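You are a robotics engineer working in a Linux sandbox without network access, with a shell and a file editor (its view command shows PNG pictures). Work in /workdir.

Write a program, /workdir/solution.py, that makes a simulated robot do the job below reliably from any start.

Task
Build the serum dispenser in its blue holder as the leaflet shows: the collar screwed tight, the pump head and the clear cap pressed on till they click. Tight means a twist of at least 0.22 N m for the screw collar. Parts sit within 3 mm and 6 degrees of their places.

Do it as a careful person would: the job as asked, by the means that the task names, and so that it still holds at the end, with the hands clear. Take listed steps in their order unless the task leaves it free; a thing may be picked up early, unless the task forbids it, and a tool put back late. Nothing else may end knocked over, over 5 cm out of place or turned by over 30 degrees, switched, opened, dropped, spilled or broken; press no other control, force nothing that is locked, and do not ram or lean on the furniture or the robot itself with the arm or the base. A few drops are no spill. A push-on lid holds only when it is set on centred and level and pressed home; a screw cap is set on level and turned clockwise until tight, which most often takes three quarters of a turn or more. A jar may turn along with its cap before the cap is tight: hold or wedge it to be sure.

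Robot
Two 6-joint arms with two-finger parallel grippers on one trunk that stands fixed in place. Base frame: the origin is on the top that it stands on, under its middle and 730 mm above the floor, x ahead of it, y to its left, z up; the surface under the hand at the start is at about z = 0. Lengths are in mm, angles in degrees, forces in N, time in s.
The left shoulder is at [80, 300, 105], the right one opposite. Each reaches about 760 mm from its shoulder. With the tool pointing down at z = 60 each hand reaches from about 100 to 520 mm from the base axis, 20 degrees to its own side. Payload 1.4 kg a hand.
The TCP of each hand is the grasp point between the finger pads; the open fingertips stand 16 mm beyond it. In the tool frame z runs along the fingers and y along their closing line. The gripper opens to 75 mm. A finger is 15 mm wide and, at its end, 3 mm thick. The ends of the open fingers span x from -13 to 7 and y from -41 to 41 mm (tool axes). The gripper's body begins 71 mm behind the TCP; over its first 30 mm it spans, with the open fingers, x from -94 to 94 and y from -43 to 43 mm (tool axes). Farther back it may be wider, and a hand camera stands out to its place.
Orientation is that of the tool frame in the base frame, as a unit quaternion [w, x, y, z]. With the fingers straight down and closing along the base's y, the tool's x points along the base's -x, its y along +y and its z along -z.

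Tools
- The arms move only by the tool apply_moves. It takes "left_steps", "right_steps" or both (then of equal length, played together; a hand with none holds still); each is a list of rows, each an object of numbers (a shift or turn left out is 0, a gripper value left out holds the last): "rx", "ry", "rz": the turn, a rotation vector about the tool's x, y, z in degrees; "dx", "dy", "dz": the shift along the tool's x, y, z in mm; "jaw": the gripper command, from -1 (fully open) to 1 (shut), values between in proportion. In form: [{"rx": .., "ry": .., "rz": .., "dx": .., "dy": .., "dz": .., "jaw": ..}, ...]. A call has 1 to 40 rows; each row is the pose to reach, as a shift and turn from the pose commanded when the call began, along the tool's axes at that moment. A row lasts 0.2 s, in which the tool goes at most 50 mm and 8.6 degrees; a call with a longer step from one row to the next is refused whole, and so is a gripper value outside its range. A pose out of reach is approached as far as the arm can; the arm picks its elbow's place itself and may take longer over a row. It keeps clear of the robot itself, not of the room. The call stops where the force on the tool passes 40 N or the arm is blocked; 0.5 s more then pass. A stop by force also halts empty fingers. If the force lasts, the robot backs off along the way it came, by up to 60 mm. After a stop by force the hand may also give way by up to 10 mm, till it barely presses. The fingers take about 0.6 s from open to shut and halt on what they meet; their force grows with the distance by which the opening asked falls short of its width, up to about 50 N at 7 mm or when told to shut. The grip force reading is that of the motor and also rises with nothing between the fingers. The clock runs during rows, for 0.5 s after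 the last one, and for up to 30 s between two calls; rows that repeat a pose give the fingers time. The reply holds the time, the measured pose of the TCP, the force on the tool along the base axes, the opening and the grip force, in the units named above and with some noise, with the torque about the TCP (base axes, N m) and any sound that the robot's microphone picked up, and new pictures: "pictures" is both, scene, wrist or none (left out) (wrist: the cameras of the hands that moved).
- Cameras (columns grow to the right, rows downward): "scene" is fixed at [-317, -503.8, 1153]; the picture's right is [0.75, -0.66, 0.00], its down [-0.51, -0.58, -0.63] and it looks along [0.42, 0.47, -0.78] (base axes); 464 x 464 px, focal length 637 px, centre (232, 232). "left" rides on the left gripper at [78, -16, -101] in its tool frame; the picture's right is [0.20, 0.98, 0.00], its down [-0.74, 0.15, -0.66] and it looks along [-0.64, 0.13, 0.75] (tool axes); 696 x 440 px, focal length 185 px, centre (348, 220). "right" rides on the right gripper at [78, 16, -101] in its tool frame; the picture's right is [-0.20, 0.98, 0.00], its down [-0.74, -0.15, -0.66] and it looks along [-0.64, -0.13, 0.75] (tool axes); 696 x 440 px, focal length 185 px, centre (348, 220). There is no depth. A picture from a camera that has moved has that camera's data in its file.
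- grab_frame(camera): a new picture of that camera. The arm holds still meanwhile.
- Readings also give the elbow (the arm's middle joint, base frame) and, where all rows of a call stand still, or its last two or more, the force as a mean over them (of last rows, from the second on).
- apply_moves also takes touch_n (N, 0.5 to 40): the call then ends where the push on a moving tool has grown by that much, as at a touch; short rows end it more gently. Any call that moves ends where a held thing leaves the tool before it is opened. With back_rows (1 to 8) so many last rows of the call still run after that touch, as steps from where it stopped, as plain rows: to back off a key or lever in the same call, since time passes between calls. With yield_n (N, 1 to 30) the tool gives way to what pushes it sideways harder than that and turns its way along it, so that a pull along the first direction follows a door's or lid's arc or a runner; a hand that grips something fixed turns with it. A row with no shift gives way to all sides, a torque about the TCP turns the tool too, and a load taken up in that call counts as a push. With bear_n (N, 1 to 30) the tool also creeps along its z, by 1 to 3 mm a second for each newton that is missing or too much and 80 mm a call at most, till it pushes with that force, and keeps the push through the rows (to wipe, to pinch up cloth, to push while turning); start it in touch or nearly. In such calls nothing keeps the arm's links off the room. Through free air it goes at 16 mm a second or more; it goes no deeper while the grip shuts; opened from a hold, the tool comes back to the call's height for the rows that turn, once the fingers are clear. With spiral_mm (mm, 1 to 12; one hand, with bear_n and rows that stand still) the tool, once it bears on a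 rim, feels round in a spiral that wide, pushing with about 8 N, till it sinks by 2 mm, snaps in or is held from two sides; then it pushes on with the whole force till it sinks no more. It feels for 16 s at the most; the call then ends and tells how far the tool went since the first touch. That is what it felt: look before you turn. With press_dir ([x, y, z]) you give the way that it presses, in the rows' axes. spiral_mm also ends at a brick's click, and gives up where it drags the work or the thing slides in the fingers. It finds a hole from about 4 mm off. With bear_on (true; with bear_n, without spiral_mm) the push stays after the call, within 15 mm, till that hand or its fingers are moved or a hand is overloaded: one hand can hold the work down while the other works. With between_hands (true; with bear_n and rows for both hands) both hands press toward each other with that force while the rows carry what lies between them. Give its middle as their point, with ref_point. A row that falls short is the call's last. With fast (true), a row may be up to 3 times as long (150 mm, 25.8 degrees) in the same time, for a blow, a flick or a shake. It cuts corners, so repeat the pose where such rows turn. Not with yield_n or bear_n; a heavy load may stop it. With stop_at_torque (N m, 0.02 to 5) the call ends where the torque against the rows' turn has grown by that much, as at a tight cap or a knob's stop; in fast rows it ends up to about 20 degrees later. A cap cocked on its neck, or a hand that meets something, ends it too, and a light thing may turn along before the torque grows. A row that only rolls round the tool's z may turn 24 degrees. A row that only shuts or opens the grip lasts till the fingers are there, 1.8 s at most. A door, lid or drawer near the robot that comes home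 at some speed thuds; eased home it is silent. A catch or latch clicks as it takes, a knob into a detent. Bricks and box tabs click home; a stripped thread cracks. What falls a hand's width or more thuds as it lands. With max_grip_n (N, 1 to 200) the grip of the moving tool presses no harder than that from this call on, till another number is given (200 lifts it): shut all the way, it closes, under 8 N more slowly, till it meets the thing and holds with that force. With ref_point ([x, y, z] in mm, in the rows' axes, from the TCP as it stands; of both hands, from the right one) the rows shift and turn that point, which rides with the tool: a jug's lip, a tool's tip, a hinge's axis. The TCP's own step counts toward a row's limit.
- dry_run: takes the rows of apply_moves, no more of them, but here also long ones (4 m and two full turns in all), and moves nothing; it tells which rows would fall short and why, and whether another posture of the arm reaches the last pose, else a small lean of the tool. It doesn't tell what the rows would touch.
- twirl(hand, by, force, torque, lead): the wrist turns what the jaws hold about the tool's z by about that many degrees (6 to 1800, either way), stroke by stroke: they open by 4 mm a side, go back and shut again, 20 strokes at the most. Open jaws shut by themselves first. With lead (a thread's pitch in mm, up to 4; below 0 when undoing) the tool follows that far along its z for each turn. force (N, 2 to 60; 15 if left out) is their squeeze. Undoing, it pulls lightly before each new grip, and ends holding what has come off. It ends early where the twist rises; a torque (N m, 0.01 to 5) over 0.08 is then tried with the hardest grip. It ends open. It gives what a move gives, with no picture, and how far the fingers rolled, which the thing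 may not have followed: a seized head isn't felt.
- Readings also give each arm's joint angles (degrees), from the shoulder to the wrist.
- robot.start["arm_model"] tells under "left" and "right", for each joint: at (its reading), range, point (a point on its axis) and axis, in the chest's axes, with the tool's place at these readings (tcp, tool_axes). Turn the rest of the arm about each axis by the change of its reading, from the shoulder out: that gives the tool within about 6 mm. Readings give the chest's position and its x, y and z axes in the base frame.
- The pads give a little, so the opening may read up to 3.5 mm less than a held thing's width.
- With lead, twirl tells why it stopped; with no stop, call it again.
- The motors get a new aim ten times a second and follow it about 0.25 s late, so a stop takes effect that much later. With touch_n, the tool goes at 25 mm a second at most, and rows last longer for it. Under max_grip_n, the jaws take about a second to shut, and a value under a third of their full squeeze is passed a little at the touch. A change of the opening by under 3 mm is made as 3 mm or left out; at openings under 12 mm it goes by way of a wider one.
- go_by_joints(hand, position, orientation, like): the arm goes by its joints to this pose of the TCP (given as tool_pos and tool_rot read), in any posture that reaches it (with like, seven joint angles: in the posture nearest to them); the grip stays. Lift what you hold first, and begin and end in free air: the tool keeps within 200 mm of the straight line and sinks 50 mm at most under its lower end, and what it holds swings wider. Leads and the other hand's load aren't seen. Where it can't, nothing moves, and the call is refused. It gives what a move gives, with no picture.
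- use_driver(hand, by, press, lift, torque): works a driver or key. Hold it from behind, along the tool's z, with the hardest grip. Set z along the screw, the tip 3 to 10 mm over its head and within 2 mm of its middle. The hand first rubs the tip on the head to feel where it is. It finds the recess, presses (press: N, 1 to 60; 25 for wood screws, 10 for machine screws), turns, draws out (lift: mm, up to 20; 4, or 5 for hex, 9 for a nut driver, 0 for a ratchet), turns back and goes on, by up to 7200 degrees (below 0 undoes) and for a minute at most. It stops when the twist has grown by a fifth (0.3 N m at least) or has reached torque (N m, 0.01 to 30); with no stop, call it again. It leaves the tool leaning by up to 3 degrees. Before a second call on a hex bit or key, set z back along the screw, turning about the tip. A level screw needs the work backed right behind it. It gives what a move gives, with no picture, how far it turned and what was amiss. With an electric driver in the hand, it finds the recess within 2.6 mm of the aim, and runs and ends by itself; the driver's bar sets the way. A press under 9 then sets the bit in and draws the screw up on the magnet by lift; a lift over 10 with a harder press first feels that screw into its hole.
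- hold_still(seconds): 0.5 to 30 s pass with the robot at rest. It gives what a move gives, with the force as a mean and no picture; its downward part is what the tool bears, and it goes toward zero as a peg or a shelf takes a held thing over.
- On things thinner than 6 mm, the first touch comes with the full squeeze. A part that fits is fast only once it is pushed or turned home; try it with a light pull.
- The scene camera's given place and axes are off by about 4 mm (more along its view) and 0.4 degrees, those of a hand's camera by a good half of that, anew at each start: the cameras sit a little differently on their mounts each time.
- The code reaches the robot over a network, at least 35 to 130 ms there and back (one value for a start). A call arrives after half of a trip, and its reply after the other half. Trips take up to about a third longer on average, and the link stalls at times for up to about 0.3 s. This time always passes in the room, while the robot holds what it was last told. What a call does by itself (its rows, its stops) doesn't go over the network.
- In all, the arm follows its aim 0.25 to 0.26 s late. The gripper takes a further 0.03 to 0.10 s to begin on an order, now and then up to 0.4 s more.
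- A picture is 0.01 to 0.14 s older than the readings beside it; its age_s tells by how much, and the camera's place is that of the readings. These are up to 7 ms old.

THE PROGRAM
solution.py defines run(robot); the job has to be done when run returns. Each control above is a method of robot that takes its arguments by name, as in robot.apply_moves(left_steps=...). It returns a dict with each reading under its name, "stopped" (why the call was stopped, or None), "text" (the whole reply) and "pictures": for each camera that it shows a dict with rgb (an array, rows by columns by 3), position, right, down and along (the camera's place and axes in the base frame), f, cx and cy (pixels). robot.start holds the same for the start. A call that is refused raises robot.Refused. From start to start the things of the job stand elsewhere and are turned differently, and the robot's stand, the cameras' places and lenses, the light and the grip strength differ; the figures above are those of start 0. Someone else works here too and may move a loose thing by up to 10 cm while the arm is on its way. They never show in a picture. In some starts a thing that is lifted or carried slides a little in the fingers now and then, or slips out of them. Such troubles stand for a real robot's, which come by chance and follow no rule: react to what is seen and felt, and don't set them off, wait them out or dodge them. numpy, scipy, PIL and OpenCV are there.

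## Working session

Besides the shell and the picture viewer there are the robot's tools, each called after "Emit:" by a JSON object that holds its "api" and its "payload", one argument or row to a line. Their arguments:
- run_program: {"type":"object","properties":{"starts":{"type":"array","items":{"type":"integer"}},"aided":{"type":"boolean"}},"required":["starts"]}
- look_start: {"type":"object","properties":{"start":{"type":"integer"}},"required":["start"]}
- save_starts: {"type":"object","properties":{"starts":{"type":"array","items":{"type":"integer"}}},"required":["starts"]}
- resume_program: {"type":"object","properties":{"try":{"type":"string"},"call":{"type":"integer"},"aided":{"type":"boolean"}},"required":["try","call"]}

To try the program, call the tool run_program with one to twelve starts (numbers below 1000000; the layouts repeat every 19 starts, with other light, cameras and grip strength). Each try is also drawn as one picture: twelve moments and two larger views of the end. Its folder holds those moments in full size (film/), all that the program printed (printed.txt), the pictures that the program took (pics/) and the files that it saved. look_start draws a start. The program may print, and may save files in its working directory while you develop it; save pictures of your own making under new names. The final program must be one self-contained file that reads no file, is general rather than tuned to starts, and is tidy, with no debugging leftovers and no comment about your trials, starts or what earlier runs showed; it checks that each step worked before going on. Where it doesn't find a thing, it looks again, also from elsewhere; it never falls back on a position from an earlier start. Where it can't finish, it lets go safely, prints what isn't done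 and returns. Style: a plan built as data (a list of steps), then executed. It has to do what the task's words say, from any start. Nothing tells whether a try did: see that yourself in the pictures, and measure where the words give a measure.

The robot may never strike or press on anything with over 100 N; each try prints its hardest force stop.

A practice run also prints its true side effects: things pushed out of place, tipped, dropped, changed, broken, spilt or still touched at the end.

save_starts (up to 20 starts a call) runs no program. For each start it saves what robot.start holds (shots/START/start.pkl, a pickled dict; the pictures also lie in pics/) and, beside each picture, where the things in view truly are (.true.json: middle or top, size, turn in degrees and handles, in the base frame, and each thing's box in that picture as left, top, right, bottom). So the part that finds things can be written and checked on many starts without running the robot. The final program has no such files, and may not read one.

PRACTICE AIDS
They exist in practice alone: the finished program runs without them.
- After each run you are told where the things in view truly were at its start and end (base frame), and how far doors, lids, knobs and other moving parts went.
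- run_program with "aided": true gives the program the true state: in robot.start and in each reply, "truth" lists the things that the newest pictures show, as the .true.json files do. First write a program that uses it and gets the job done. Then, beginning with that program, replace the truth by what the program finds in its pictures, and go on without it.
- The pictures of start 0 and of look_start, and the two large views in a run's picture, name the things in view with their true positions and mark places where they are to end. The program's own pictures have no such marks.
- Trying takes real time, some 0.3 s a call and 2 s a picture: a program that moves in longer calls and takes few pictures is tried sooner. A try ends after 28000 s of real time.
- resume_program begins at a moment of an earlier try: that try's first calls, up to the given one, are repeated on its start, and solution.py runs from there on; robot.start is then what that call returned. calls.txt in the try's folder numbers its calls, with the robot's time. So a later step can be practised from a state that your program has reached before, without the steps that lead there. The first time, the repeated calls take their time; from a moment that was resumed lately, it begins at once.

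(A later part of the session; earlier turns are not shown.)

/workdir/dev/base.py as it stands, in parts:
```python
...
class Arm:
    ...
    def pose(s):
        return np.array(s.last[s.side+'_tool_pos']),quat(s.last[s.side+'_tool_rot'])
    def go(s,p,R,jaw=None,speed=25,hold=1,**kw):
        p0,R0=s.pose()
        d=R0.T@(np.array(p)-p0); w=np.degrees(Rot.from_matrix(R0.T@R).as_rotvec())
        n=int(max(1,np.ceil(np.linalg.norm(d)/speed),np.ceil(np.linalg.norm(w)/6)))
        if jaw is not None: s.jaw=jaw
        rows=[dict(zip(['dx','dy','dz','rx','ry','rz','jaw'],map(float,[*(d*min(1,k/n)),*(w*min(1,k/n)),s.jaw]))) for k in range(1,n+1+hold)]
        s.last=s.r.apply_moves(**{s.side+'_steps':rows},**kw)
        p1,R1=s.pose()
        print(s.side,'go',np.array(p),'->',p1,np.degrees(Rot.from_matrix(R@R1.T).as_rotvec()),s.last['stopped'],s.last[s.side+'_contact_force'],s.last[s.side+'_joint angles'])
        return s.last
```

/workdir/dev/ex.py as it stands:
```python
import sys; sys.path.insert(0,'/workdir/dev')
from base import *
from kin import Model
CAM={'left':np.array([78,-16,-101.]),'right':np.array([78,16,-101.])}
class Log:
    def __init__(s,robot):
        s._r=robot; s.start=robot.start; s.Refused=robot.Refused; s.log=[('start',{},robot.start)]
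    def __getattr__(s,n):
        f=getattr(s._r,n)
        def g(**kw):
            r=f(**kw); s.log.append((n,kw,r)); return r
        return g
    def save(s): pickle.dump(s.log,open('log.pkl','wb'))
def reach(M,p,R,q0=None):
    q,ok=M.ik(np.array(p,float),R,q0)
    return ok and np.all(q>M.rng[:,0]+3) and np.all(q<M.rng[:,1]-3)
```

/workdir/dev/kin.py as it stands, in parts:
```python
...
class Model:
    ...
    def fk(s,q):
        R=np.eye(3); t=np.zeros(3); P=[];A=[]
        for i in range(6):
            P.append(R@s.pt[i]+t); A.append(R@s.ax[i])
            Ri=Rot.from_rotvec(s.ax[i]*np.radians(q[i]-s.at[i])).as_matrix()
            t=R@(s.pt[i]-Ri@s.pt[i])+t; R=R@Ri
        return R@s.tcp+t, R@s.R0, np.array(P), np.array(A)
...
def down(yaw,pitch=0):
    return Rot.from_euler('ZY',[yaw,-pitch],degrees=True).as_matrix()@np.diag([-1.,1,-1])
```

Emit:
{"api": "run_program", "payload": {
  "starts": [0],
  "aided": true
}}

```text
start 0: the program ran to its end; ended at 101 s after 60 calls; force stops 0; side effects: none; picture: runs/004_start0/film.png
truly, at the start (base frame, mm): square outer case middle [242.0, 213.0, 41.0], turned -89.0 degrees; serum cartridge middle [118.0, 113.0, 44.0], turned 7.0 degrees; pump insert middle [361.0, 222.0, 23.0], turned 62.0 degrees; return spring middle [393.0, 171.0, 6.0], turned -150.0 degrees; screw collar middle [144.0, -23.0, 15.0], turned -16.0 degrees; pump head middle [175.0, 184.0, 13.0], turned 78.0 degrees; clear cap middle [277.0, -43.0, 21.0], turned 34.0 degrees; yellow hose plug middle [289.0, -185.0, 7.0], turned 180.0 degrees; black hose plug middle [243.0, -185.0, 7.0], turned 180.0 degrees; white hose plug middle [197.0, -185.0, 7.0], turned 180.0 degrees; pump stand middle [230.0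, 290.0, 7.0], turned -90.0 degrees; red hose plug middle [151.0, -185.0, 7.0], turned 180.0 degrees; serum dispenser leaflet middle [523.0, 107.0, 133.0], turned -89.0 degrees; hose chart middle [547.0, -550.0, 114.0], turned -90.0 degrees
truly, at the end (base frame, mm): square outer case middle [242.0, 213.0, 41.0], turned -89.0 degrees; serum cartridge middle [118.0, 113.0, 44.0], turned 7.0 degrees; pump insert middle [361.0, 222.0, 23.0], turned 62.0 degrees; return spring middle [393.0, 171.0, 6.0], turned -150.0 degrees; screw collar middle [144.0, -23.0, 15.0], turned -16.0 degrees; pump head middle [175.0, 184.0, 13.0], turned 78.0 degrees; clear cap middle [277.0, -43.0, 21.0], turned 34.0 degrees; pump stand middle [230.0, 290.0, 7.0], turned -90.0 degrees; serum dispenser leaflet middle [578.0, 94.0, 133.0], turned -89.0 degrees; black hose plug middle [243.0, -185.0, 7.0], turned 180.0 degrees; yellow hose plug middle [289.0, -185.0, 7.0], turned 180.0 degrees
, 0.0, 117.4, 29.1, 97.1, 7.7]
VIEW screw collar 44
right go [196.14  35.31  58.74] -> [197.9  37.5  59.7] [-0.07  0.21 -0.02] None [-0.2, -0.1, 0.9] [70.2, -4.6, 0.0, 133.6, 6.4, 97.3, 7.1]
right go [197.9  37.5 150. ] -> [197.4  37.6 147.1] [ 0.49 -0.08 -0.36] None [0.3, 2.5, 0.4] [70.3, -9.5, 0.0, 116.9, 28.4, 97.3, 7.0]
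right go [196.88  36.59 150.  ] -> [196.7  35.8 151.2] [-0.32  0.87  0.07] None [-0.1, -1.1, -0.3] [69.3, 1.5, 0.0, 99.6, 48.6, 95.2, 7.7]
VIEW screw collar 47
right go [196.88  36.59  61.53] -> [195.8  37.9  64.9] [ 0.06 -0.39 -0.16] None [-0.3, 0.1, 1.0] [69.1, 4.8, 0.0, 115.7, 30.0, 94.2, 7.9]
right go [195.8  37.9 150. ] -> [196.9  37.  142.8] [ 0.52 -0.24  0.07] None [-0.3, -0.2, -0.2] [68.8, 2.9, 0.0, 99.6, 48.5, 94.0, 7.7]
right go [335.26   1.54 150.  ] -> [335.4   2.2 155.2] [-0.33  0.18  0.51] None [0.4, -0.3, 1.1] [47.1, -0.7, 0.0, 107.6, 27.7, 88.3, -1.7]
VIEW clear cap 50
right go [335.26   1.54  73.74] -> [334.7   2.8  75.3] [-0.18  0.12 -0.14] None [0.4, 1.8, 1.2] [47.1, 3.2, 0.0, 122.1, 9.5, 87.9, -2.1]
right go [334.7   2.8 150. ] -> [335.    1.2 142.9] [ 0.45 -0.35 -0.  ] None [-2.1, -0.2, -1.4] [46.9, -0.1, 0.0, 109.3, 26.2, 87.7, -2.3]
right go [329.44  -5.4  150.  ] -> [330.6  -3.3 153.7] [-0.27  0.34 -0.2 ] None [0.6, 0.2, -0.4] [46.9, -5.7, 0.0, 115.6, 19.8, 87.6, -2.2]
VIEW clear cap 53
right go [329.44  -5.4   54.83] -> [328.5  -6.7  56.3] [-0.36  0.08  0.01] None [-0.7, -0.5, 1.6] [46.6, 0.5, 0.0, 133.0, -3.7, 87.3, -2.0]
right go [328.5  -6.7 150. ] -> [327.7  -8.6 144.9] [ 0.4  -0.38  0.09] None [1.1, -0.8, -1.0] [46.5, -6.4, 0.0, 117.9, 18.8, 87.2, -2.1]
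right go [272.19 115.39 150.  ] -> [271.8 114.9 153.5] [-0.21  0.39 -0.34] None [-0.4, -1.5, -1.4] [65.9, 12.5, 0.0, 93.1, 30.2, 101.0, 11.0]
VIEW holder 56
right go [272.19 115.39  93.74] -> [271.9 116.9  96.9] [-0.2   0.06 -0.  ] None [0.3, 0.3, 0.1] [66.0, 14.8, 0.0, 103.1, 18.0, 101.3, 11.5]
right go [271.9 116.9 150. ] -> [273.1 117.4 142.8] [ 0.73 -0.46  0.04] None [-0.1, -0.8, -1.3] [65.8, 14.1, 0.0, 93.0, 29.8, 101.0, 11.5]
right go [268.31 148.47 150.  ] -> [267.6 147.4 155.1] [-0.57  0.42  0.23] None [-0.7, -2.9, -1.5] [64.7, 32.8, 0.0, 57.8, 58.7, 87.7, -4.4]
VIEW holder 59
right go [268.31 148.47  91.53] -> [269.6 149.   91.6] [-0.08 -0.18 -0.07] None [0.1, -0.9, -0.2] [64.4, 32.5, 0.0, 72.6, 45.1, 87.0, -4.8]
right go [269.6 149.  150. ] -> [270.2 148.9 149.7] [ 0.06 -0.13  0.14] None [-3.3, -5.7, -3.1] [64.3, 34.3, 0.0, 56.4, 59.6, 86.9, -4.8]
```

```bash
cd /workdir; cat > dev/show.py <<'E'
import pickle,cv2,numpy as np,sys
def load(run):
    import glob
    return pickle.load(open(glob.glob(f'/workdir/runs/{run}*/log.pkl')[0],'rb'))
def proj(pic,P):
    d=np.asarray(P,float)-pic['position']
    return np.stack([pic['cx']+pic['f']*(d@pic['right'])/(d@pic['along']),pic['cy']+pic['f']*(d@pic['down'])/(d@pic['along'])],-1)
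def virt(pic,P,half,size=420):
    """upright virtual camera looking at P; half = half field in mm at P"""
    a=np.asarray(P,float)-pic['position']; D=np.linalg.norm(a); a/=D
    r=np.cross(a,[0,0,1.]); r/=np.linalg.norm(r); d=np.cross(a,r)
    g=(np.arange(size)-size/2+.5)/(size/2)*half
    X=P+g[None,:,None]*r+g[:,None,None]*d
    uv=(proj(pic,X)-0.5).astype(np.float32)
    return cv2.remap(pic['rgb'][:,:,::-1].copy(),uv[...,0],uv[...,1],cv2.INTER_CUBIC)
def grid(ims,n):
    h=max(i.shape[0] for i in ims); w=max(i.shape[1] for i in ims)
    ims=[cv2.copyMakeBorder(i,0,h-i.shape[0],0,w-i.shape[1],0) for i in ims]
    ims=ims+[ims[0]*0]*(-len(ims)%n)
    return np.vstack([np.hstack(ims[i:i+n]) for i in range(0,len(ims),n)])
E
grep -E "skip" runs/004_start0/printed.txt; python3 -c "
import sys; sys.path.insert(0,'dev')
from show import *
L=load('004')
T={t['name']:np.array(t['centre']) for t in L[0][2]['truth']}; T['holder']=np.array([230,90,15.])
ims=[]
for l in open('runs/004_start0/printed.txt'):
    if l.startswith('VIEW'):
        w=l.split(); n=' '.join(w[1:-1]); k=int(w[-1])
        pic=list(L[k][2]['pictures'].values())[0]
        h={'holder':70,'square outer case':60,'serum cartridge':55,'return spring':18,'pump head':28}.get(n,38)
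        im=virt(pic,T[n],h,380); cv2.putText(im,str(k),(3,18),0,.6,(0,255,255),2); ims.append(im)
        print(k,n,[t['centre'] for t in L[k][2]['truth'] if 'leaflet' in t['name']])
cv2.imwrite('dev/v.png',grid(ims,5))
"
```

```text
3 pump insert [[523.0, 107.0, 133.0]]
6 pump insert [[533.0, 105.0, 133.0]]
9 square outer case [[533.0, 105.0, 133.0]]
12 square outer case [[533.0, 105.0, 133.0]]
15 square outer case [[533.0, 105.0, 133.0]]
18 holder [[533.0, 105.0, 133.0]]
21 holder [[533.0, 105.0, 133.0]]
24 holder [[533.0, 105.0, 133.0]]
27 holder [[533.0, 105.0, 133.0]]
30 serum cartridge [[533.0, 105.0, 133.0]]
33 serum cartridge [[533.0, 105.0, 133.0]]
36 pump head [[533.0, 105.0, 133.0]]
39 return spring [[578.0, 94.0, 133.0]]
44 screw collar [[578.0, 94.0, 133.0]]
47 screw collar [[578.0, 94.0, 133.0]]
50 clear cap [[578.0, 94.0, 133.0]]
53 clear cap [[578.0, 94.0, 133.0]]
56 holder [[578.0, 94.0, 133.0]]
59 holder [[578.0, 94.0, 133.0]]
```

View /workdir/dev/v.png

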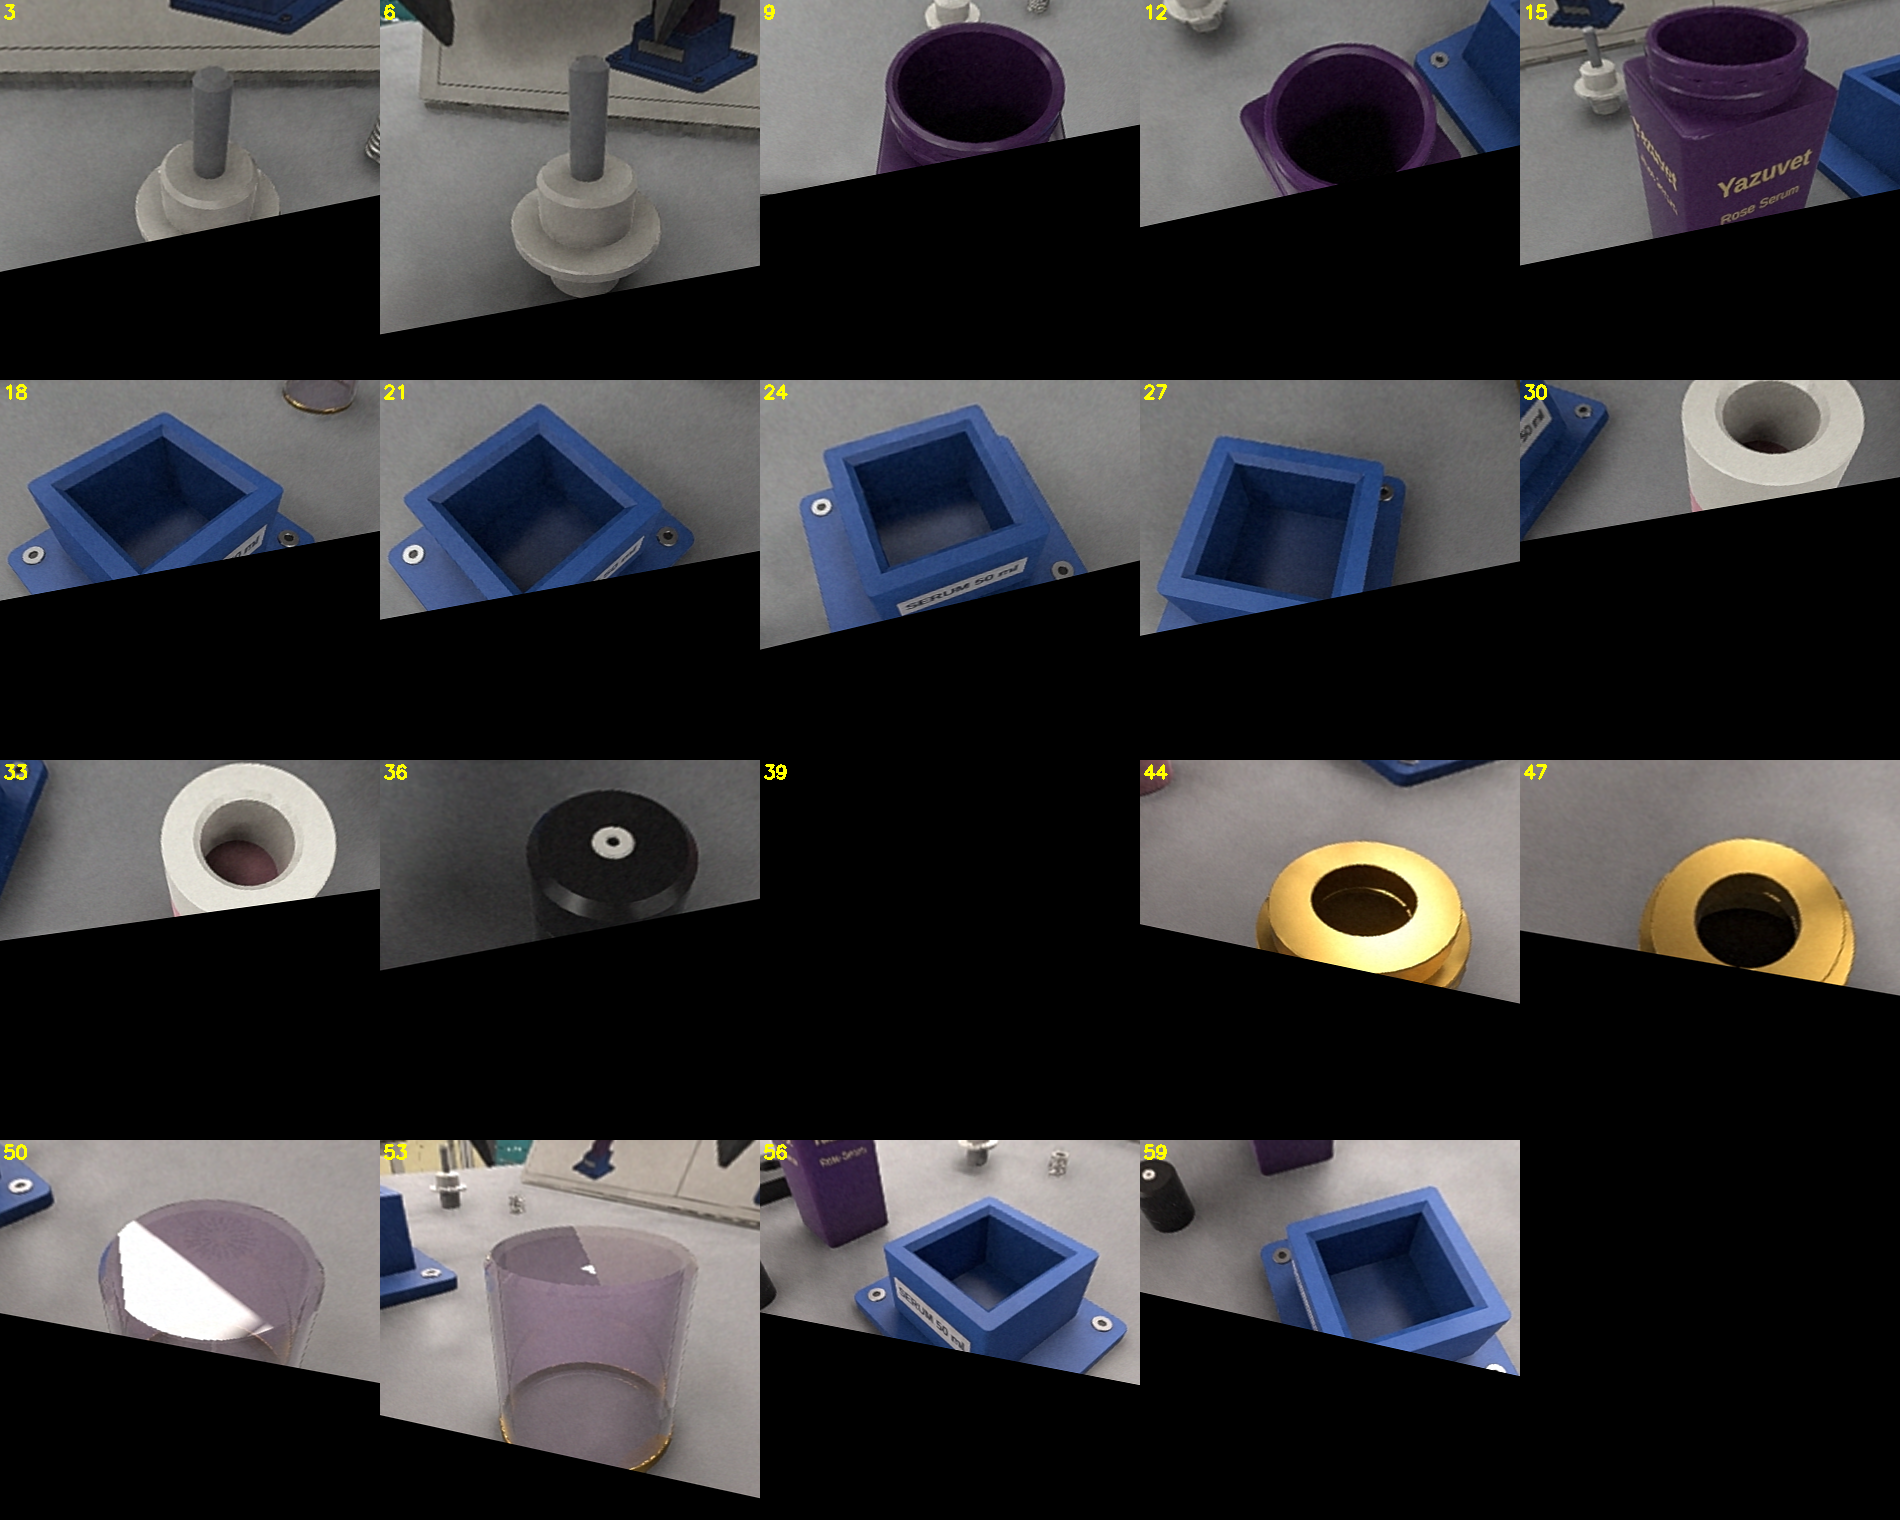

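```bash
cd /workdir; cat > solution.py <<'E'
import sys; sys.path.insert(0,'/workdir/dev')
from ex import *
def run(robot):
    robot=Log(robot)
    A={s:Arm(robot,s) for s in ('left','right')}
    M={s:Model(robot.start['arm_model'][s],np.array(robot.start['chest position'])) for s in A}
    rng=np.random.default_rng(1)
    try:
        for side,sg,N in (('left',1,50),('right',-1,24)):
            a=A[side]
            p,R=a.pose(); a.go([p[0]-60,p[1],160],down(0,10))
            k=0
            while k<N:
                p=np.array([rng.uniform(150,370),sg*rng.uniform(-60,420) if sg>0 else rng.uniform(-200,150),rng.uniform(130,220)])
                az=np.degrees(np.arctan2(p[1]-300*sg,p[0]-60))
                R=down(az,rng.uniform(0,40))@Rot.from_euler('zx',[rng.uniform(-60,60)*(k%2),rng.uniform(-8,8)],degrees=True).as_matrix()
                r=np.hypot(p[1]-300*sg,p[0]-60)
                if r<200 or not reach(M[side],p,R) or (p+R@CAM[side])[2]<140: continue
                p0,R0=a.pose()
                if np.linalg.norm(p-p0)>220: continue
                a.go(p,R,pictures='wrist',hold=2); k+=1
            # hysteresis: same pose from several sides
            p0=np.array([280,sg*150,150.]); R0=down(-sg*35,15)
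            a.go(p0,R0)
            if sg>0:
                for d,w in [((20,0,0),(0,0,0)),((-20,0,0),(0,0,0)),((0,20,0),(0,0,0)),((0,-20,0),(0,0,0)),((0,0,20),(0,0,0)),((0,0,-20),(0,0,0)),((0,0,0),(8,0,0)),((0,0,0),(-8,0,0)),((0,0,0),(0,8,0)),((0,0,0),(0,-8,0)),((0,0,0),(0,0,8)),((0,0,0),(0,0,-8))]:
                    a.go(p0+d,R0@Rot.from_rotvec(w,degrees=True).as_matrix())
                    a.go(p0,R0,pictures='wrist',hold=2,speed=10)
                a.go([280,380,170],down(10,15))
    finally:
        robot.save()
E
```

```text
(no output)
```

Emit:
{"api": "run_program", "payload": {
  "starts": [0],
  "aided": true
}}

```text
start 0: the program ran to its end; ended at 227 s after 103 calls; force stops 0; side effects: none; picture: runs/005_start0/film.png
truly, at the start (base frame, mm): square outer case middle [242.0, 213.0, 41.0], turned -89.0 degrees; serum cartridge middle [118.0, 113.0, 44.0], turned 7.0 degrees; pump insert middle [361.0, 222.0, 23.0], turned 62.0 degrees; return spring middle [393.0, 171.0, 6.0], turned -150.0 degrees; screw collar middle [144.0, -23.0, 15.0], turned -16.0 degrees; pump head middle [175.0, 184.0, 13.0], turned 78.0 degrees; clear cap middle [277.0, -43.0, 21.0], turned 34.0 degrees; yellow hose plug middle [289.0, -185.0, 7.0], turned 180.0 degrees; black hose plug middle [243.0, -185.0, 7.0], turned 180.0 degrees; white hose plug middle [197.0, -185.0, 7.0], turned 180.0 degrees; pump stand middle [230.0, 290.0, 7.0], turned -90.0 degrees; red hose plug middle [151.0, -185.0, 7.0], turned 180.0 degrees; serum dispenser leaflet middle [523.0, 107.0, 133.0], turned -89.0 degrees; hose chart middle [547.0, -550.0, 114.0], turned -90.0 degrees
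truly, at the end (base frame, mm): square outer case middle [242.0, 213.0, 41.0], turned -89.0 degrees; serum cartridge middle [118.0, 113.0, 44.0], turned 7.0 degrees; pump insert middle [361.0, 222.0, 23.0], turned 62.0 degrees; return spring middle [393.0, 171.0, 6.0], turned -150.0 degrees; screw collar middle [144.0, -23.0, 15.0], turned -16.0 degrees; pump head middle [175.0, 184.0, 13.0], turned 78.0 degrees; clear cap middle [277.0, -43.0, 21.0], turned 34.0 degrees; yellow hose plug middle [289.0, -185.0, 7.0], turned 180.0 degrees; black hose plug middle [243.0, -185.0, 7.0], turned 180.0 degrees; white hose plug middle [197.0, -185.0, 7.0], turned 180.0 degrees; pump stand middle [230.0, 290.0, 7.0], turned -90.0 degrees; red hose plug middle [151.0, -185.0, 7.0], turned 180.0 degrees; serum dispenser leaflet middle [523.0, 107.0, 133.0], turned -89.0 degrees
 13.7 152.1] [ 0.04 -0.06 -0.21] None [0.8, 1.2, 0.3] [56.6, 6.3, 0.0, 93.0, 58.9, 84.2, 26.4]
right go [254.01   1.69 162.7 ] -> [252.3   1.7 163.2] [-1.04 -0.04  0.7 ] None [-0.9, -1.0, -1.0] [57.7, 20.9, 0.0, 70.1, 79.2, 90.7, 1.2]
right go [305.05  -9.17 171.73] -> [305.1  -7.8 171.4] [ 1.03  0.24 -0.6 ] None [-0.4, 1.2, 0.5] [45.9, 18.1, 0.0, 73.0, 71.3, 85.1, 17.2]
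right go [307.39 -28.15 190.72] -> [308.2 -28.7 191.2] [-0.54 -0.15  0.3 ] None [0.8, 1.1, 0.8] [46.5, -3.2, 0.0, 98.0, 47.2, 87.5, -0.4]
right go [237.14 115.41 131.38] -> [237.8 114.4 134. ] [ 0.21  0.53 -0.25] None [0.0, 0.4, -0.3] [62.2, 43.1, 0.0, 42.9, 82.4, 84.1, 25.3]
right go [315.55 -38.96 180.35] -> [313.5 -36.9 174.9] [-0.24 -0.51  0.31] None [-0.3, 0.8, 0.1] [45.0, 20.5, 0.0, 67.9, 78.9, 87.5, -0.3]
right go [ 264.21 -135.78  151.41] -> [ 265.4 -137.7  151.8] [-0.2  -0.04  0.01] None [1.1, -0.2, -0.6] [45.7, -19.7, 0.0, 117.4, 54.4, 94.1, -29.9]
right go [ 160.19 -118.88  180.19] -> [ 160.3 -119.9  179.3] [ 0.35  0.62 -0.06] None [1.0, -0.5, -0.7] [58.8, -18.7, 0.0, 107.1, 74.8, 86.9, -2.4]
right go [ 211.34 -119.75  197.17] -> [ 209.9 -118.2  199.2] [-0.12 -0.91 -0.  ] None [0.1, 0.5, 0.4] [59.3, -31.6, 0.0, 116.4, 57.7, 96.2, -24.6]
right go [359.66  39.51 193.99] -> [358.3  38.9 194.7] [ 0.19  0.75 -0.23] None [-1.4, -1.8, -0.7] [49.6, 13.4, 0.0, 80.2, 46.1, 92.7, 0.2]
right go [201.44 116.42 155.18] -> [204.2 114.3 158. ] [-0.17  0.1   0.63] None [-0.9, -0.7, -0.1] [71.9, 9.7, 0.0, 93.0, 37.7, 87.0, -22.7]
right go [223.99 -30.2  148.02] -> [223.5 -27.4 146.4] [ 0.09 -0.27 -0.84] None [-0.2, -0.2, -0.7] [62.4, 10.4, 0.0, 87.7, 71.9, 97.3, 2.9]
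right go [184.18 -45.53 167.79] -> [185.9 -45.1 168.1] [ 0.18  0.09 -0.05] None [0.8, 1.2, 0.0] [59.1, -17.7, 0.0, 113.4, 51.5, 86.0, 15.0]
right go [323.51  11.8  148.84] -> [320.8   9.5 148.5] [-0.56 -0.44  0.2 ] None [-0.7, -1.2, -0.8] [52.5, 9.8, 0.0, 91.6, 47.2, 97.1, 2.8]
right go [ 296.35 -147.1   198.1 ] -> [ 299.9 -144.9  195.7] [0.61 0.12 0.3 ] None [0.1, 0.2, -0.5] [31.6, -6.8, 0.0, 95.3, 68.5, 88.9, 3.9]
right go [ 295.84 -177.85  175.35] -> [ 296.5 -176.6  177.9] [-0.11  0.2   0.32] None [0.6, 1.3, 0.7] [22.8, -24.9, 0.0, 117.2, 50.4, 81.5, -3.4]
right go [240.31 -18.17 163.89] -> [238.4 -23.1 162.8] [-0.46  0.2  -0.65] None [-0.7, -1.0, -1.7] [56.8, 3.6, 0.0, 92.2, 64.3, 94.2, 19.8]
right go [ 280. -150.  150.] -> [ 279.3 -145.8  150.9] [ 0.27 -0.1   0.27] None [0.5, -0.4, 0.2] [35.2, -4.6, 0.0, 102.4, 67.5, 90.3, 0.4]
```

```bash
cd /workdir; cat > dev/sfm.py <<'E'
import sys; sys.path.insert(0,'/workdir/dev')
from show import *
from scipy.spatial.transform import Rotation as Rot
import scipy.sparse as sp, scipy.sparse.linalg as spl
np.set_printoptions(precision=2,suppress=True,linewidth=170)
def views(L,sides=('left','right')):
    V=[]
    for k,(n,kw,r) in enumerate(L):
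        for s,pic in (r.get('pictures') or {}).items():
            if s in sides: V.append(dict(k=k,side=s,pic=pic,r=r,R=Rot.from_matrix(np.c_[pic['right'],pic['down'],pic['along']]).as_matrix(),p=np.array(pic['position'],float)))
    return V
def gripmask(V,side):
    a=np.array([v['pic']['rgb'].mean(2) for v in V if v['side']==side])
    sd=a.std(0); m=(np.percentile(a,70,axis=0)<75)|(sd<14)
    m[:170]=0
    n,lab=cv2.connectedComponents(m.astype(np.uint8)); m=lab==lab[430,360 if side=='right' else 330]
    c=cv2.convexHull(cv2.findNonZero(m.astype(np.uint8))); m2=np.zeros(m.shape,np.uint8); cv2.fillConvexPoly(m2,c,1)
    return cv2.dilate(m2,np.ones((15,15),np.uint8))
def feats(v,mask):
    pic=v['pic']; F=480; W,H=1200,920
    x,y=np.meshgrid((np.arange(W)-W/2+.5)/(2*F),(np.arange(H)-H/2+.5)/(2*F))
    def ray(x,y):
        r=x*x+y*y; return 2*x/(1-r),2*y/(1-r)
    a,b=ray(x,y); mu=(pic['cx']+pic['f']*a-.5).astype(np.float32); mv=(pic['cy']+pic['f']*b-.5).astype(np.float32)
    g=cv2.remap(cv2.cvtColor(pic['rgb'],cv2.COLOR_RGB2GRAY),mu,mv,cv2.INTER_CUBIC)
    m=cv2.erode(cv2.remap(1-mask,mu,mv,cv2.INTER_NEAREST),np.ones((9,9),np.uint8))
    kp,de=cv2.SIFT_create(1500,contrastThreshold=0.02,enable_precise_upscale=True).detectAndCompute(g,m) if False else cv2.SIFT_create(1500,3,0.02,10,1.6,True).detectAndCompute(g,m)
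    P=np.array([k.pt for k in kp]); a,b=ray((P[:,0]-W/2+.5)/(2*F),(P[:,1]-H/2+.5)/(2*F))
    d=np.c_[a,b,np.ones(len(a))]; v['d']=d/np.linalg.norm(d,axis=1)[:,None]
    v['de']=np.sqrt(de/de.sum(1)[:,None]).astype(np.float32)
def match(V,maxpairs=14):
    pairs=set()
    for i,v in enumerate(V):
        c=[np.linalg.norm(v['p']-w['p'])/5+np.degrees(np.arccos(min(1,v['R'][:,2]@w['R'][:,2]))) for w in V]
        for j in np.argsort(c)[1:maxpairs+1]: pairs.add((min(i,j),max(i,j)))
    par={}
    def find(a):
        while par.setdefault(a,a)!=a: par[a]=par[par[a]]; a=par[a]
        return a
    for i,j in sorted(pairs):
        a,b=V[i],V[j]; S=a['de']@b['de'].T
        da=a['d']@a['R'].T; db=b['d']@b['R'].T
        j1=S.argmax(1); i1=S.argmax(0); s=np.sort(S,1)[:,-2:]
        ok=(i1[j1]==np.arange(len(j1)))&((2-2*s[:,1])<0.6*(2-2*s[:,0]))
        I=np.where(ok)[0]; J=j1[I]
        t=b['p']-a['p']
        if np.linalg.norm(t)>15:
            n=np.cross(da[I],t); n/=np.linalg.norm(n,axis=1)[:,None]; g=np.abs((n*db[J]).sum(1))<0.15; I,J=I[g],J[g]
        if len(I)<15: continue
        if np.linalg.norm(t)>15:
            E,m=cv2.findEssentialMat(a['d'][I,:2]/a['d'][I,2:],b['d'][J,:2]/b['d'][J,2:],np.eye(3),cv2.RANSAC,0.999,0.7/185)
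            if m is None: continue
            m=m.ravel()>0
        else: m=(da[I]*db[J]).sum(1)>0.995
        if m.sum()<15: continue
        for x,y in zip(I[m],J[m]): par[find((i,x))]=find((j,y))
    T={}
    for a in list(par): T.setdefault(find(a),[]).append(a)
    return [t for t in T.values() if len(t)>=3 and len({a for a,_ in t})==len(t)]
def skew(v):
    z=np.zeros(len(v)); return np.stack([z,-v[:,2],v[:,1],v[:,2],z,-v[:,0],-v[:,1],v[:,0],z],1).reshape(-1,3,3)
def ba(V,T,iters=30):
    ci=np.array([a for t in T for a,_ in t]); pi=np.array([k for k,t in enumerate(T) for _ in t]); D=np.array([V[a]['d'][x] for t in T for a,x in t])
    R=np.array([v['R'] for v in V]); C=np.array([v['p'] for v in V]); R0=R.copy(); C0=C.copy(); n=len(V); m=len(T)
    first=np.array([np.where(pi==k)[0][0] for k in range(m)])
    O=C[ci[first]].copy(); U=np.einsum('nij,nj->ni',R[ci[first]],D[first])
    rho=np.clip(np.where(U[:,2]<-0.25,-U[:,2]/O[:,2],1/1500),1/3000,1/60)
    B1=np.cross(D,[0,1,0.]); B1/=np.linalg.norm(B1,axis=1)[:,None]; B=np.stack([B1,np.cross(D,B1)],1)
    for it in range(iters):
        E1=np.cross(U,[0.1,0.2,0.97]); E1/=np.linalg.norm(E1,axis=1)[:,None]; E=np.stack([E1,np.cross(U,E1)],2)
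        X=U[pi]+rho[pi,None]*(O[pi]-C[ci]); N=np.linalg.norm(X,axis=1)
        A=np.einsum('nij,nkj->nik',B,R[ci])*(185/N)[:,None,None]
        r=np.einsum('nij,nj->ni',A,X); A=A-r[:,:,None]*(X/N[:,None]**2)[:,None,:]
        e=np.linalg.norm(r,axis=1); sc=max(0.3,12*0.7**it); w=1/(1+(e/sc)**2)/0.3**2
        Jc=np.concatenate([A@skew(X),-A*rho[pi,None,None]],2); Jp=np.concatenate([A@E[pi],(A@(O[pi]-C[ci])[:,:,None])*1e-3],2)
        rows=np.arange(2*len(ci)).reshape(-1,2,1); sw=np.sqrt(w)[:,None,None]
        JC=sp.csr_matrix(((Jc*sw).ravel(),(np.broadcast_to(rows,Jc.shape).ravel(),np.broadcast_to(ci[:,None,None]*6+np.arange(6),Jc.shape).ravel())),shape=(2*len(ci),6*n))
        JP=sp.csr_matrix(((Jp*sw).ravel(),(np.broadcast_to(rows,Jp.shape).ravel(),np.broadcast_to(pi[:,None,None]*3+np.arange(3),Jp.shape).ravel())),shape=(2*len(ci),3*m))
        rr=(r*sw[:,0]).ravel()
        Hp=np.zeros((m,3,3)); np.add.at(Hp,pi,np.einsum('nij,nik->njk',Jp*sw,Jp*sw)); Hp+=np.diag([1,1,0.05])
        Hi=sp.block_diag(list(np.linalg.inv(Hp)),format='csr'); W=(JC.T@JP)
        pw=np.tile([1/0.1**2]*3+[1/30.**2]*3,n); pr=np.c_[Rot.from_matrix(R@R0.transpose(0,2,1)).as_rotvec(),C-C0].ravel()
        S=(JC.T@JC-W@Hi@W.T).toarray()+np.diag(pw); g=JC.T@rr-W@(Hi@(JP.T@rr))+pw*pr
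        dc=-np.linalg.solve(S,g); dp=-(Hi@(JP.T@rr+W.T@dc)).reshape(m,3); dc=dc.reshape(n,6)
        R=Rot.from_rotvec(dc[:,:3]).as_matrix()@R; C=C+dc[:,3:]
        U=U+np.einsum('nij,nj->ni',E,dp[:,:2]); U/=np.linalg.norm(U,axis=1)[:,None]; rho=np.clip(rho+dp[:,2]*1e-3,0,1/30)
    print('median px',np.median(e),'inl',(e<1).mean(),len(e))
    for i,v in enumerate(V): v['Rt']=R[i]; v['pt']=C[i]; v['n']=((ci==i)&(e<1)).sum()
    return O+U/np.maximum(rho,1e-5)[:,None]
if __name__=='__main__':
    run=sys.argv[1]; V=views(load(run))
    for s in ('left','right'):
        if sum(v['side']==s for v in V)<5: V=[v for v in V if v['side']!=s]; continue
        m=gripmask(V,s); cv2.imwrite(f'/workdir/dev/mask_{s}.png',m*255)
        for v in V:
            if v['side']==s: feats(v,m)
    T=match(V); print(len(T)); X=ba(V,T)
    for v in V: v.pop('de')
    pickle.dump((V,X,T),open(f'/workdir/dev/sfm_{run}.pkl','wb'))
    for v in V: print(v['k'],v['side'][0],v['n'],v['pt']-v['p'],Rot.from_matrix(v['Rt']@v['R'].T).as_rotvec(degrees=True))
E
time python3 dev/sfm.py 005
```

```text
4032
median px 0.09414627849436444 inl 0.9412711182622687 22374
0 r 79 [-9.61 -4.68  9.15] [ 0.38 -3.46 -0.33]
0 l 112 [ 6.14 -2.5  -0.03] [-0.32  1.15  0.47]
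2 l 190 [ 3.32 -4.36 -6.44] [-2.35  1.13  0.66]
3 l 205 [ 4.11 -0.74 -1.05] [-0.77  1.67  0.84]
4 l 326 [ 3.25 -1.41 -1.18] [-1.18  1.29  0.52]
5 l 227 [ 2.67  0.41 -0.52] [0.06 1.01 0.85]
6 l 365 [ 1.94 -0.79 -2.57] [-1.09  1.25  0.58]
7 l 277 [ 1.98 -1.09 -3.16] [-1.19  1.52  1.03]
8 l 235 [ 3.52  0.25 -2.21] [0.64 0.63 0.88]
9 l 272 [ 1.99 -0.88 -5.14] [-0.81  1.12  0.61]
10 l 172 [ 3.03 -0.52 -2.43] [0.51 1.14 1.08]
11 l 206 [ 3.37  1.14 -5.54] [1.29 0.53 1.08]
12 l 230 [ 2.42 -1.48 -1.7 ] [-0.34  1.34  0.56]
13 l 157 [ 3.97  2.   -2.93] [1.06 0.01 0.82]
14 l 169 [ 2.94 -0.06 -3.79] [0.59 0.82 0.63]
15 l 161 [3.05 0.54 1.42] [1.13 0.62 0.88]
16 l 216 [ 3.56  1.58 -1.68] [ 1.95 -0.87  0.88]
17 l 132 [ 2.09  0.79 -4.95] [ 2.18 -0.57  0.66]
18 l 149 [ 4.04  1.78 -3.04] [ 2.08 -0.82  1.  ]
19 l 209 [ 3.55  1.37 -6.03] [ 1.65 -0.31  0.59]
20 l 210 [ 3.94  1.7  -2.04] [ 1.81 -0.75  0.94]
21 l 193 [ 3.57  2.83 -6.94] [1.3  0.01 0.68]
22 l 152 [ 3.9  -1.03 -1.98] [1.51 0.32 0.72]
23 l 231 [ 5.04  2.89 -6.83] [ 1.49 -0.33  0.94]
24 l 171 [ 3.89 -1.91  0.13] [0.18 0.85 0.43]
25 l 103 [ 2.34 -1.4  -5.22] [-0.07  1.18  0.75]
26 l 152 [ 4.03 -1.91 -0.79] [-0.13  1.12  0.41]
27 l 21 [ 2.98 -8.21 -6.72] [-2.54  1.11  0.79]
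28 l 258 [ 2.83 -2.95 -5.9 ] [-1.96  1.45  1.07]
29 l 182 [ 2.55  0.04 -6.36] [-0.36  1.18  0.94]
30 l 191 [ 3.39 -0.43 -0.08] [0.77 0.91 0.88]
31 l 103 [ 3.88  2.31 -2.1 ] [ 1.71 -1.3   0.81]
32 l 266 [ 2.32  0.09 -2.97] [0.76 0.76 0.7 ]
33 l 126 [ 2.73  1.39 -2.26] [ 1.59 -0.19  0.83]
34 l 194 [ 4.64  2.72 -4.8 ] [ 1.6  -0.61  0.9 ]
35 l 167 [ 3.39  0.18 -4.18] [0.36 0.68 0.55]
36 l 237 [ 4.06 -2.51 -2.88] [-1.51  1.24  0.47]
37 l 205 [ 2.14 -0.41 -1.55] [-0.41  1.27  0.88]
38 l 177 [ 2.48  1.17 -0.96] [ 1.62 -0.19  0.87]
39 l 88 [ 3.63 -1.34  0.82] [0.86 0.61 0.49]
40 l 194 [ 4.15  0.71 -0.75] [ 1.72 -0.3   0.87]
41 l 206 [ 2.1  -0.27 -0.17] [0.81 0.64 0.59]
42 l 305 [ 3.18 -3.3  -5.63] [-2.13  1.41  0.74]
43 l 245 [ 2.21 -0.3  -2.88] [-1.56  1.2   0.88]
44 l 294 [ 2.25  0.09 -1.45] [-1.25  1.24  0.85]
45 l 190 [ 3.1  -0.58 -5.08] [-0.98  0.99  0.81]
46 l 241 [ 3.99 -2.85 -3.24] [-1.93  1.29  0.5 ]
47 l 337 [ 3.67 -1.98 -2.71] [-1.41  1.64  1.1 ]
48 l 274 [ 4.25 -0.99 -1.94] [-1.37  0.98  0.49]
49 l 219 [ 3.34 -0.79 -4.51] [-1.12  1.14  0.83]
50 l 176 [ 3.07 -0.38 -1.46] [0.08 1.08 0.77]
51 l 264 [ 2.89 -1.23 -2.87] [-1.53  1.28  0.57]
54 l 412 [ 3.5   0.28 -1.21] [0.99 0.53 0.88]
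56 l 431 [ 2.54 -0.   -1.64] [1.03 0.45 0.59]
58 l 430 [ 3.16  0.57 -1.67] [0.98 0.51 0.85]
60 l 422 [ 3.01 -0.35 -1.44] [1.06 0.45 0.63]
62 l 410 [ 2.74  0.03 -1.51] [1.05 0.47 0.65]
64 l 430 [ 3.09 -0.08 -1.62] [1.07 0.48 0.72]
66 l 392 [ 3.2   0.43 -1.43] [1.   0.51 0.86]
68 l 435 [ 3.   -0.23 -1.54] [1.04 0.45 0.64]
70 l 396 [ 2.95 -0.32 -1.63] [1.05 0.45 0.64]
72 l 414 [ 3.13  0.34 -1.49] [1.02 0.48 0.8 ]
74 l 388 [ 2.81  0.04 -1.5 ] [1.04 0.45 0.63]
76 l 391 [ 3.28  0.51 -1.53] [1.01 0.53 0.92]
79 r 275 [-8.73 -2.92  9.56] [ 0.78 -2.56  0.22]
80 r 323 [-10.22  -1.1    8.65] [ 0.99 -2.17  0.28]
81 r 230 [-6.16  1.89  4.54] [ 1.25 -0.97 -0.36]
82 r 226 [-11.32   0.62   6.71] [ 1.   -1.57  0.38]
83 r 206 [-7.14  2.46  4.9 ] [ 1.15 -0.89 -0.03]
84 r 221 [-8.88  2.48  8.33] [ 1.53 -1.82 -0.05]
85 r 264 [-6.09 -0.29  6.65] [ 1.19 -1.64 -0.25]
86 r 256 [-7.98  0.49  5.42] [ 1.09 -1.25 -0.05]
87 r 261 [-6.76  2.4   5.03] [ 1.3  -1.01 -0.35]
88 r 193 [-8.75  0.6   6.32] [ 1.05 -1.64  0.1 ]
89 r 272 [-7.67 -0.63  8.01] [ 0.89 -1.76  0.34]
90 r 183 [-5.43  1.63  2.3 ] [ 1.06 -0.91 -0.31]
91 r 244 [-7.28  1.56  6.33] [ 1.23 -1.61 -0.02]
92 r 204 [-7.    0.24  9.49] [ 1.32 -1.69  0.15]
93 r 216 [-9.19  2.53  6.57] [ 1.39 -1.19 -0.16]
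94 r 204 [-9.6   2.23  9.47] [ 1.28 -1.2   0.65]
95 r 204 [-7.4   0.03  7.04] [ 0.81 -1.63  0.62]
96 r 31 [-4.14  1.68  4.11] [ 1.16 -0.78  0.4 ]
97 r 284 [-9.09  3.06  5.37] [ 1.32 -0.75 -0.02]
98 r 218 [-9.74  0.59  6.15] [ 1.1  -1.31  0.44]
99 r 238 [-8.02  0.3   6.53] [ 1.03 -1.33  0.44]
100 r 300 [-9.85 -0.29  8.94] [ 0.96 -2.31  0.2 ]
101 r 321 [-8.98 -2.53  9.24] [ 0.55 -2.77  0.46]
102 r 274 [-9.04  1.34  6.12] [ 1.2  -1.11 -0.09]
real	0m36.049s
user	0m45.611s
sys	0m6.135s
```

```bash
cd /workdir; cat > dev/fitk.py <<'E'
import sys; sys.path.insert(0,'/workdir/dev')
from sfm import *
from kin import Model
from scipy.optimize import least_squares
run=sys.argv[1]
V,X,T=pickle.load(open(f'dev/sfm_{run}.pkl','rb')); L=load(run); st=L[0][2]
M={s:Model(st['arm_model'][s],np.array(st['chest position'])) for s in ('left','right')}
Q=lambda r,s:np.array(r[s+'_joint angles'])[[0,1,3,4,5,6]]
V=[v for v in V if v['n']>100 and v['k']>0]
for v in V:
    s=v['side']; v['q']=Q(v['r'],s); p,R,P,A=M[s].fk(v['q']); v['P']=P; v['A']=A; v['tp']=p
    v['sg']=np.sign(v['q']-Q(L[v['k']-1][2],s))
    # gravity moment proxies
    pts=np.array([(P[1]+P[2])/2,(P[2]+P[3])/2,P[4],p-90*R[:,2]]); m=np.array([1.3,1.0,0.8,0.9]); first=[1,2,3,5]
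    v['g']=np.array([sum(A[j]@np.cross(pts[i]-P[j],[0,0,-9.81*m[i]])/1000 for i in range(4) if first[i]>=j) for j in range(6)])
print('fk err',np.abs([v['tp']-v['r'][v['side']+'_tool_pos'] for v in V]).max(0))
def pred(v,dq,mount,base):
    R=v['R']@Rot.from_rotvec(mount[:3],degrees=True).as_matrix(); p=v['p']+v['R']@mount[3:]
    for j in range(5,-1,-1):
        Rj=Rot.from_rotvec(v['A'][j]*dq[j],degrees=True).as_matrix(); R=Rj@R; p=v['P'][j]+Rj@(p-v['P'][j])
    return R,p
sides=sorted({v['side'] for v in V})
def fit(terms,show=False):
    nt=len(terms); n1=6*nt+6
    def res(x):
        G=Rot.from_rotvec(x[:3],degrees=True).as_matrix(); out=[]
        for v in V:
            y=x[7+n1*sides.index(v['side']):][:n1]
            dq=sum(y[6+6*i:12+6*i]*t(v) for i,t in enumerate(terms))
            R,p=pred(v,dq,y[:6],None)
            out.append(np.r_[Rot.from_matrix(G@v['Rt']@R.T).as_rotvec(degrees=True)*4,(1+x[6]/100)*G@v['pt']+x[3:6]-p])
        return np.r_[np.ravel(out),x*0.03]
    r=least_squares(res,np.zeros(7+n1*len(sides)),loss='soft_l1',f_scale=0.5,max_nfev=15)
    e=r.fun[:6*len(V)].reshape(-1,6)/[4,4,4,1,1,1]
    print('rms',np.sqrt((e**2).mean(0)).round(3),'gauge',r.x[:7])
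    for i,s in enumerate(sides): print(s); print(r.x[7+n1*i:][:n1].reshape(-1,6))
    return e
one=lambda v:1
fit([one]); fit([one,lambda v:v['g']]); e=fit([one,lambda v:v['g'],lambda v:v['sg']])
e=fit([one,lambda v:v['g'],lambda v:v['sg'],lambda v:np.radians(v['q']-[0,0,90,45,90,0])])
E
time python3 dev/fitk.py 005
```

```text
fk err [0.57 0.84 0.64]
rms [0.11 0.1  0.15 0.63 0.47 0.38] gauge [ 1.07  1.77  1.83 -3.14  4.08  4.32 -0.51]
left
[[-0.18  2.15 -2.31 -5.37  0.06  0.93]
 [-1.45  0.86  0.31  2.07  0.6  -2.16]]
right
[[-0.18 -0.41  0.25 -0.63  3.64 -4.73]
 [ 1.2   0.8  -0.32 -1.94 -2.   -0.42]]
rms [0.06 0.06 0.15 0.56 0.44 0.34] gauge [ 1.1   1.79  1.89 -2.98  4.07  2.96 -0.45]
left
[[ 0.18  1.52 -1.45 -3.08 -1.04  1.55]
 [-1.53  0.49 -0.73  1.8   0.6  -1.12]
 [ 0.    0.05  0.17  0.21  1.1  -0.12]]
right
[[ 0.57 -0.82  0.55 -0.09  2.75 -4.97]
 [ 1.2   0.32 -2.15 -2.56 -2.01 -0.93]
 [ 0.    0.03  0.34 -0.08  1.72 -0.91]]
rms [0.06 0.06 0.07 0.39 0.28 0.34] gauge [ 1.11  1.79  1.9  -2.73  3.98  2.67 -0.43]
left
[[ 0.16  0.85 -0.67 -0.8  -1.    1.9 ]
 [-1.51  0.48 -0.78  1.8   0.6  -0.08]
 [-0.    0.05  0.18  0.2   1.05 -0.5 ]
 [-0.15  0.    0.03  0.01 -0.02 -0.02]]
right
[[ 0.51 -0.72  0.41 -0.57  2.59 -4.63]
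 [ 1.18  0.3  -2.16 -2.49 -2.05 -0.82]
 [-0.    0.04  0.34 -0.09  1.4  -1.27]
 [-0.14  0.    0.04  0.01 -0.05 -0.02]]
rms [0.06 0.06 0.06 0.2  0.25 0.28] gauge [ 1.08  1.79  1.86 -3.37  2.68  0.15  0.02]
left
[[ 0.32  0.92 -0.74 -0.92 -2.3   2.15]
 [-1.5   1.29 -1.63  1.02  0.6  -0.18]
 [ 0.   -0.05  0.28  0.61  1.5  -0.67]
 [-0.15 -0.01 -0.01 -0.   -0.02 -0.02]
 [ 0.07  1.31  0.63  0.98  0.18 -0.04]]
right
[[ 0.36 -0.97  0.76 -0.56  1.82 -5.37]
 [ 0.94 -0.21 -0.23 -2.79 -2.07 -1.33]
 [ 0.    0.12  0.05  0.19  1.04 -0.84]
 [-0.14 -0.    0.04  0.01 -0.04 -0.02]
 [ 0.14 -0.39  0.33  0.16 -0.25  0.02]]
real	0m26.248s
user	0m31.255s
sys	0m0.200s
```

```bash
cd /workdir; cat > solution.py <<'E'
import sys; sys.path.insert(0,'/workdir/dev')
from ex import *
def run(robot):
    robot=Log(robot)
    a=Arm(robot,'left'); M=Model(robot.start['arm_model']['left'],np.array(robot.start['chest position']))
    out=[]
    try:
        a.go([330,280,160],down(0,10))
        a.go([250,90,160],down(-48,15))
        Q=lambda r:np.array(r['left_joint angles'])[[0,1,3,4,5,6]]
        qc=Q(a.last)
        for j,st in enumerate([.12,.12,.12,.25,.25,.25]):
            for d in [1]*10+[-1]*18+[1]*10+[-1]*2:
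                p0,R0,_,_=M.fk(qc); qc=qc.copy(); qc[j]+=d*st; p,R,_,_=M.fk(qc)
                row=dict(zip(['dx','dy','dz','rx','ry','rz'],map(float,[*(R0.T@(p-p0)),*Rot.from_matrix(R0.T@R).as_rotvec(degrees=True)])))
                r=robot.apply_moves(left_steps=[row])
                out.append((j,qc,Q(r),r['left_tool_pos'],r['left_tool_rot'],r['left_contact_force']))
    finally:
        pickle.dump(out,open('out.pkl','wb')); robot.save()
E
```

```text
(no output)
```

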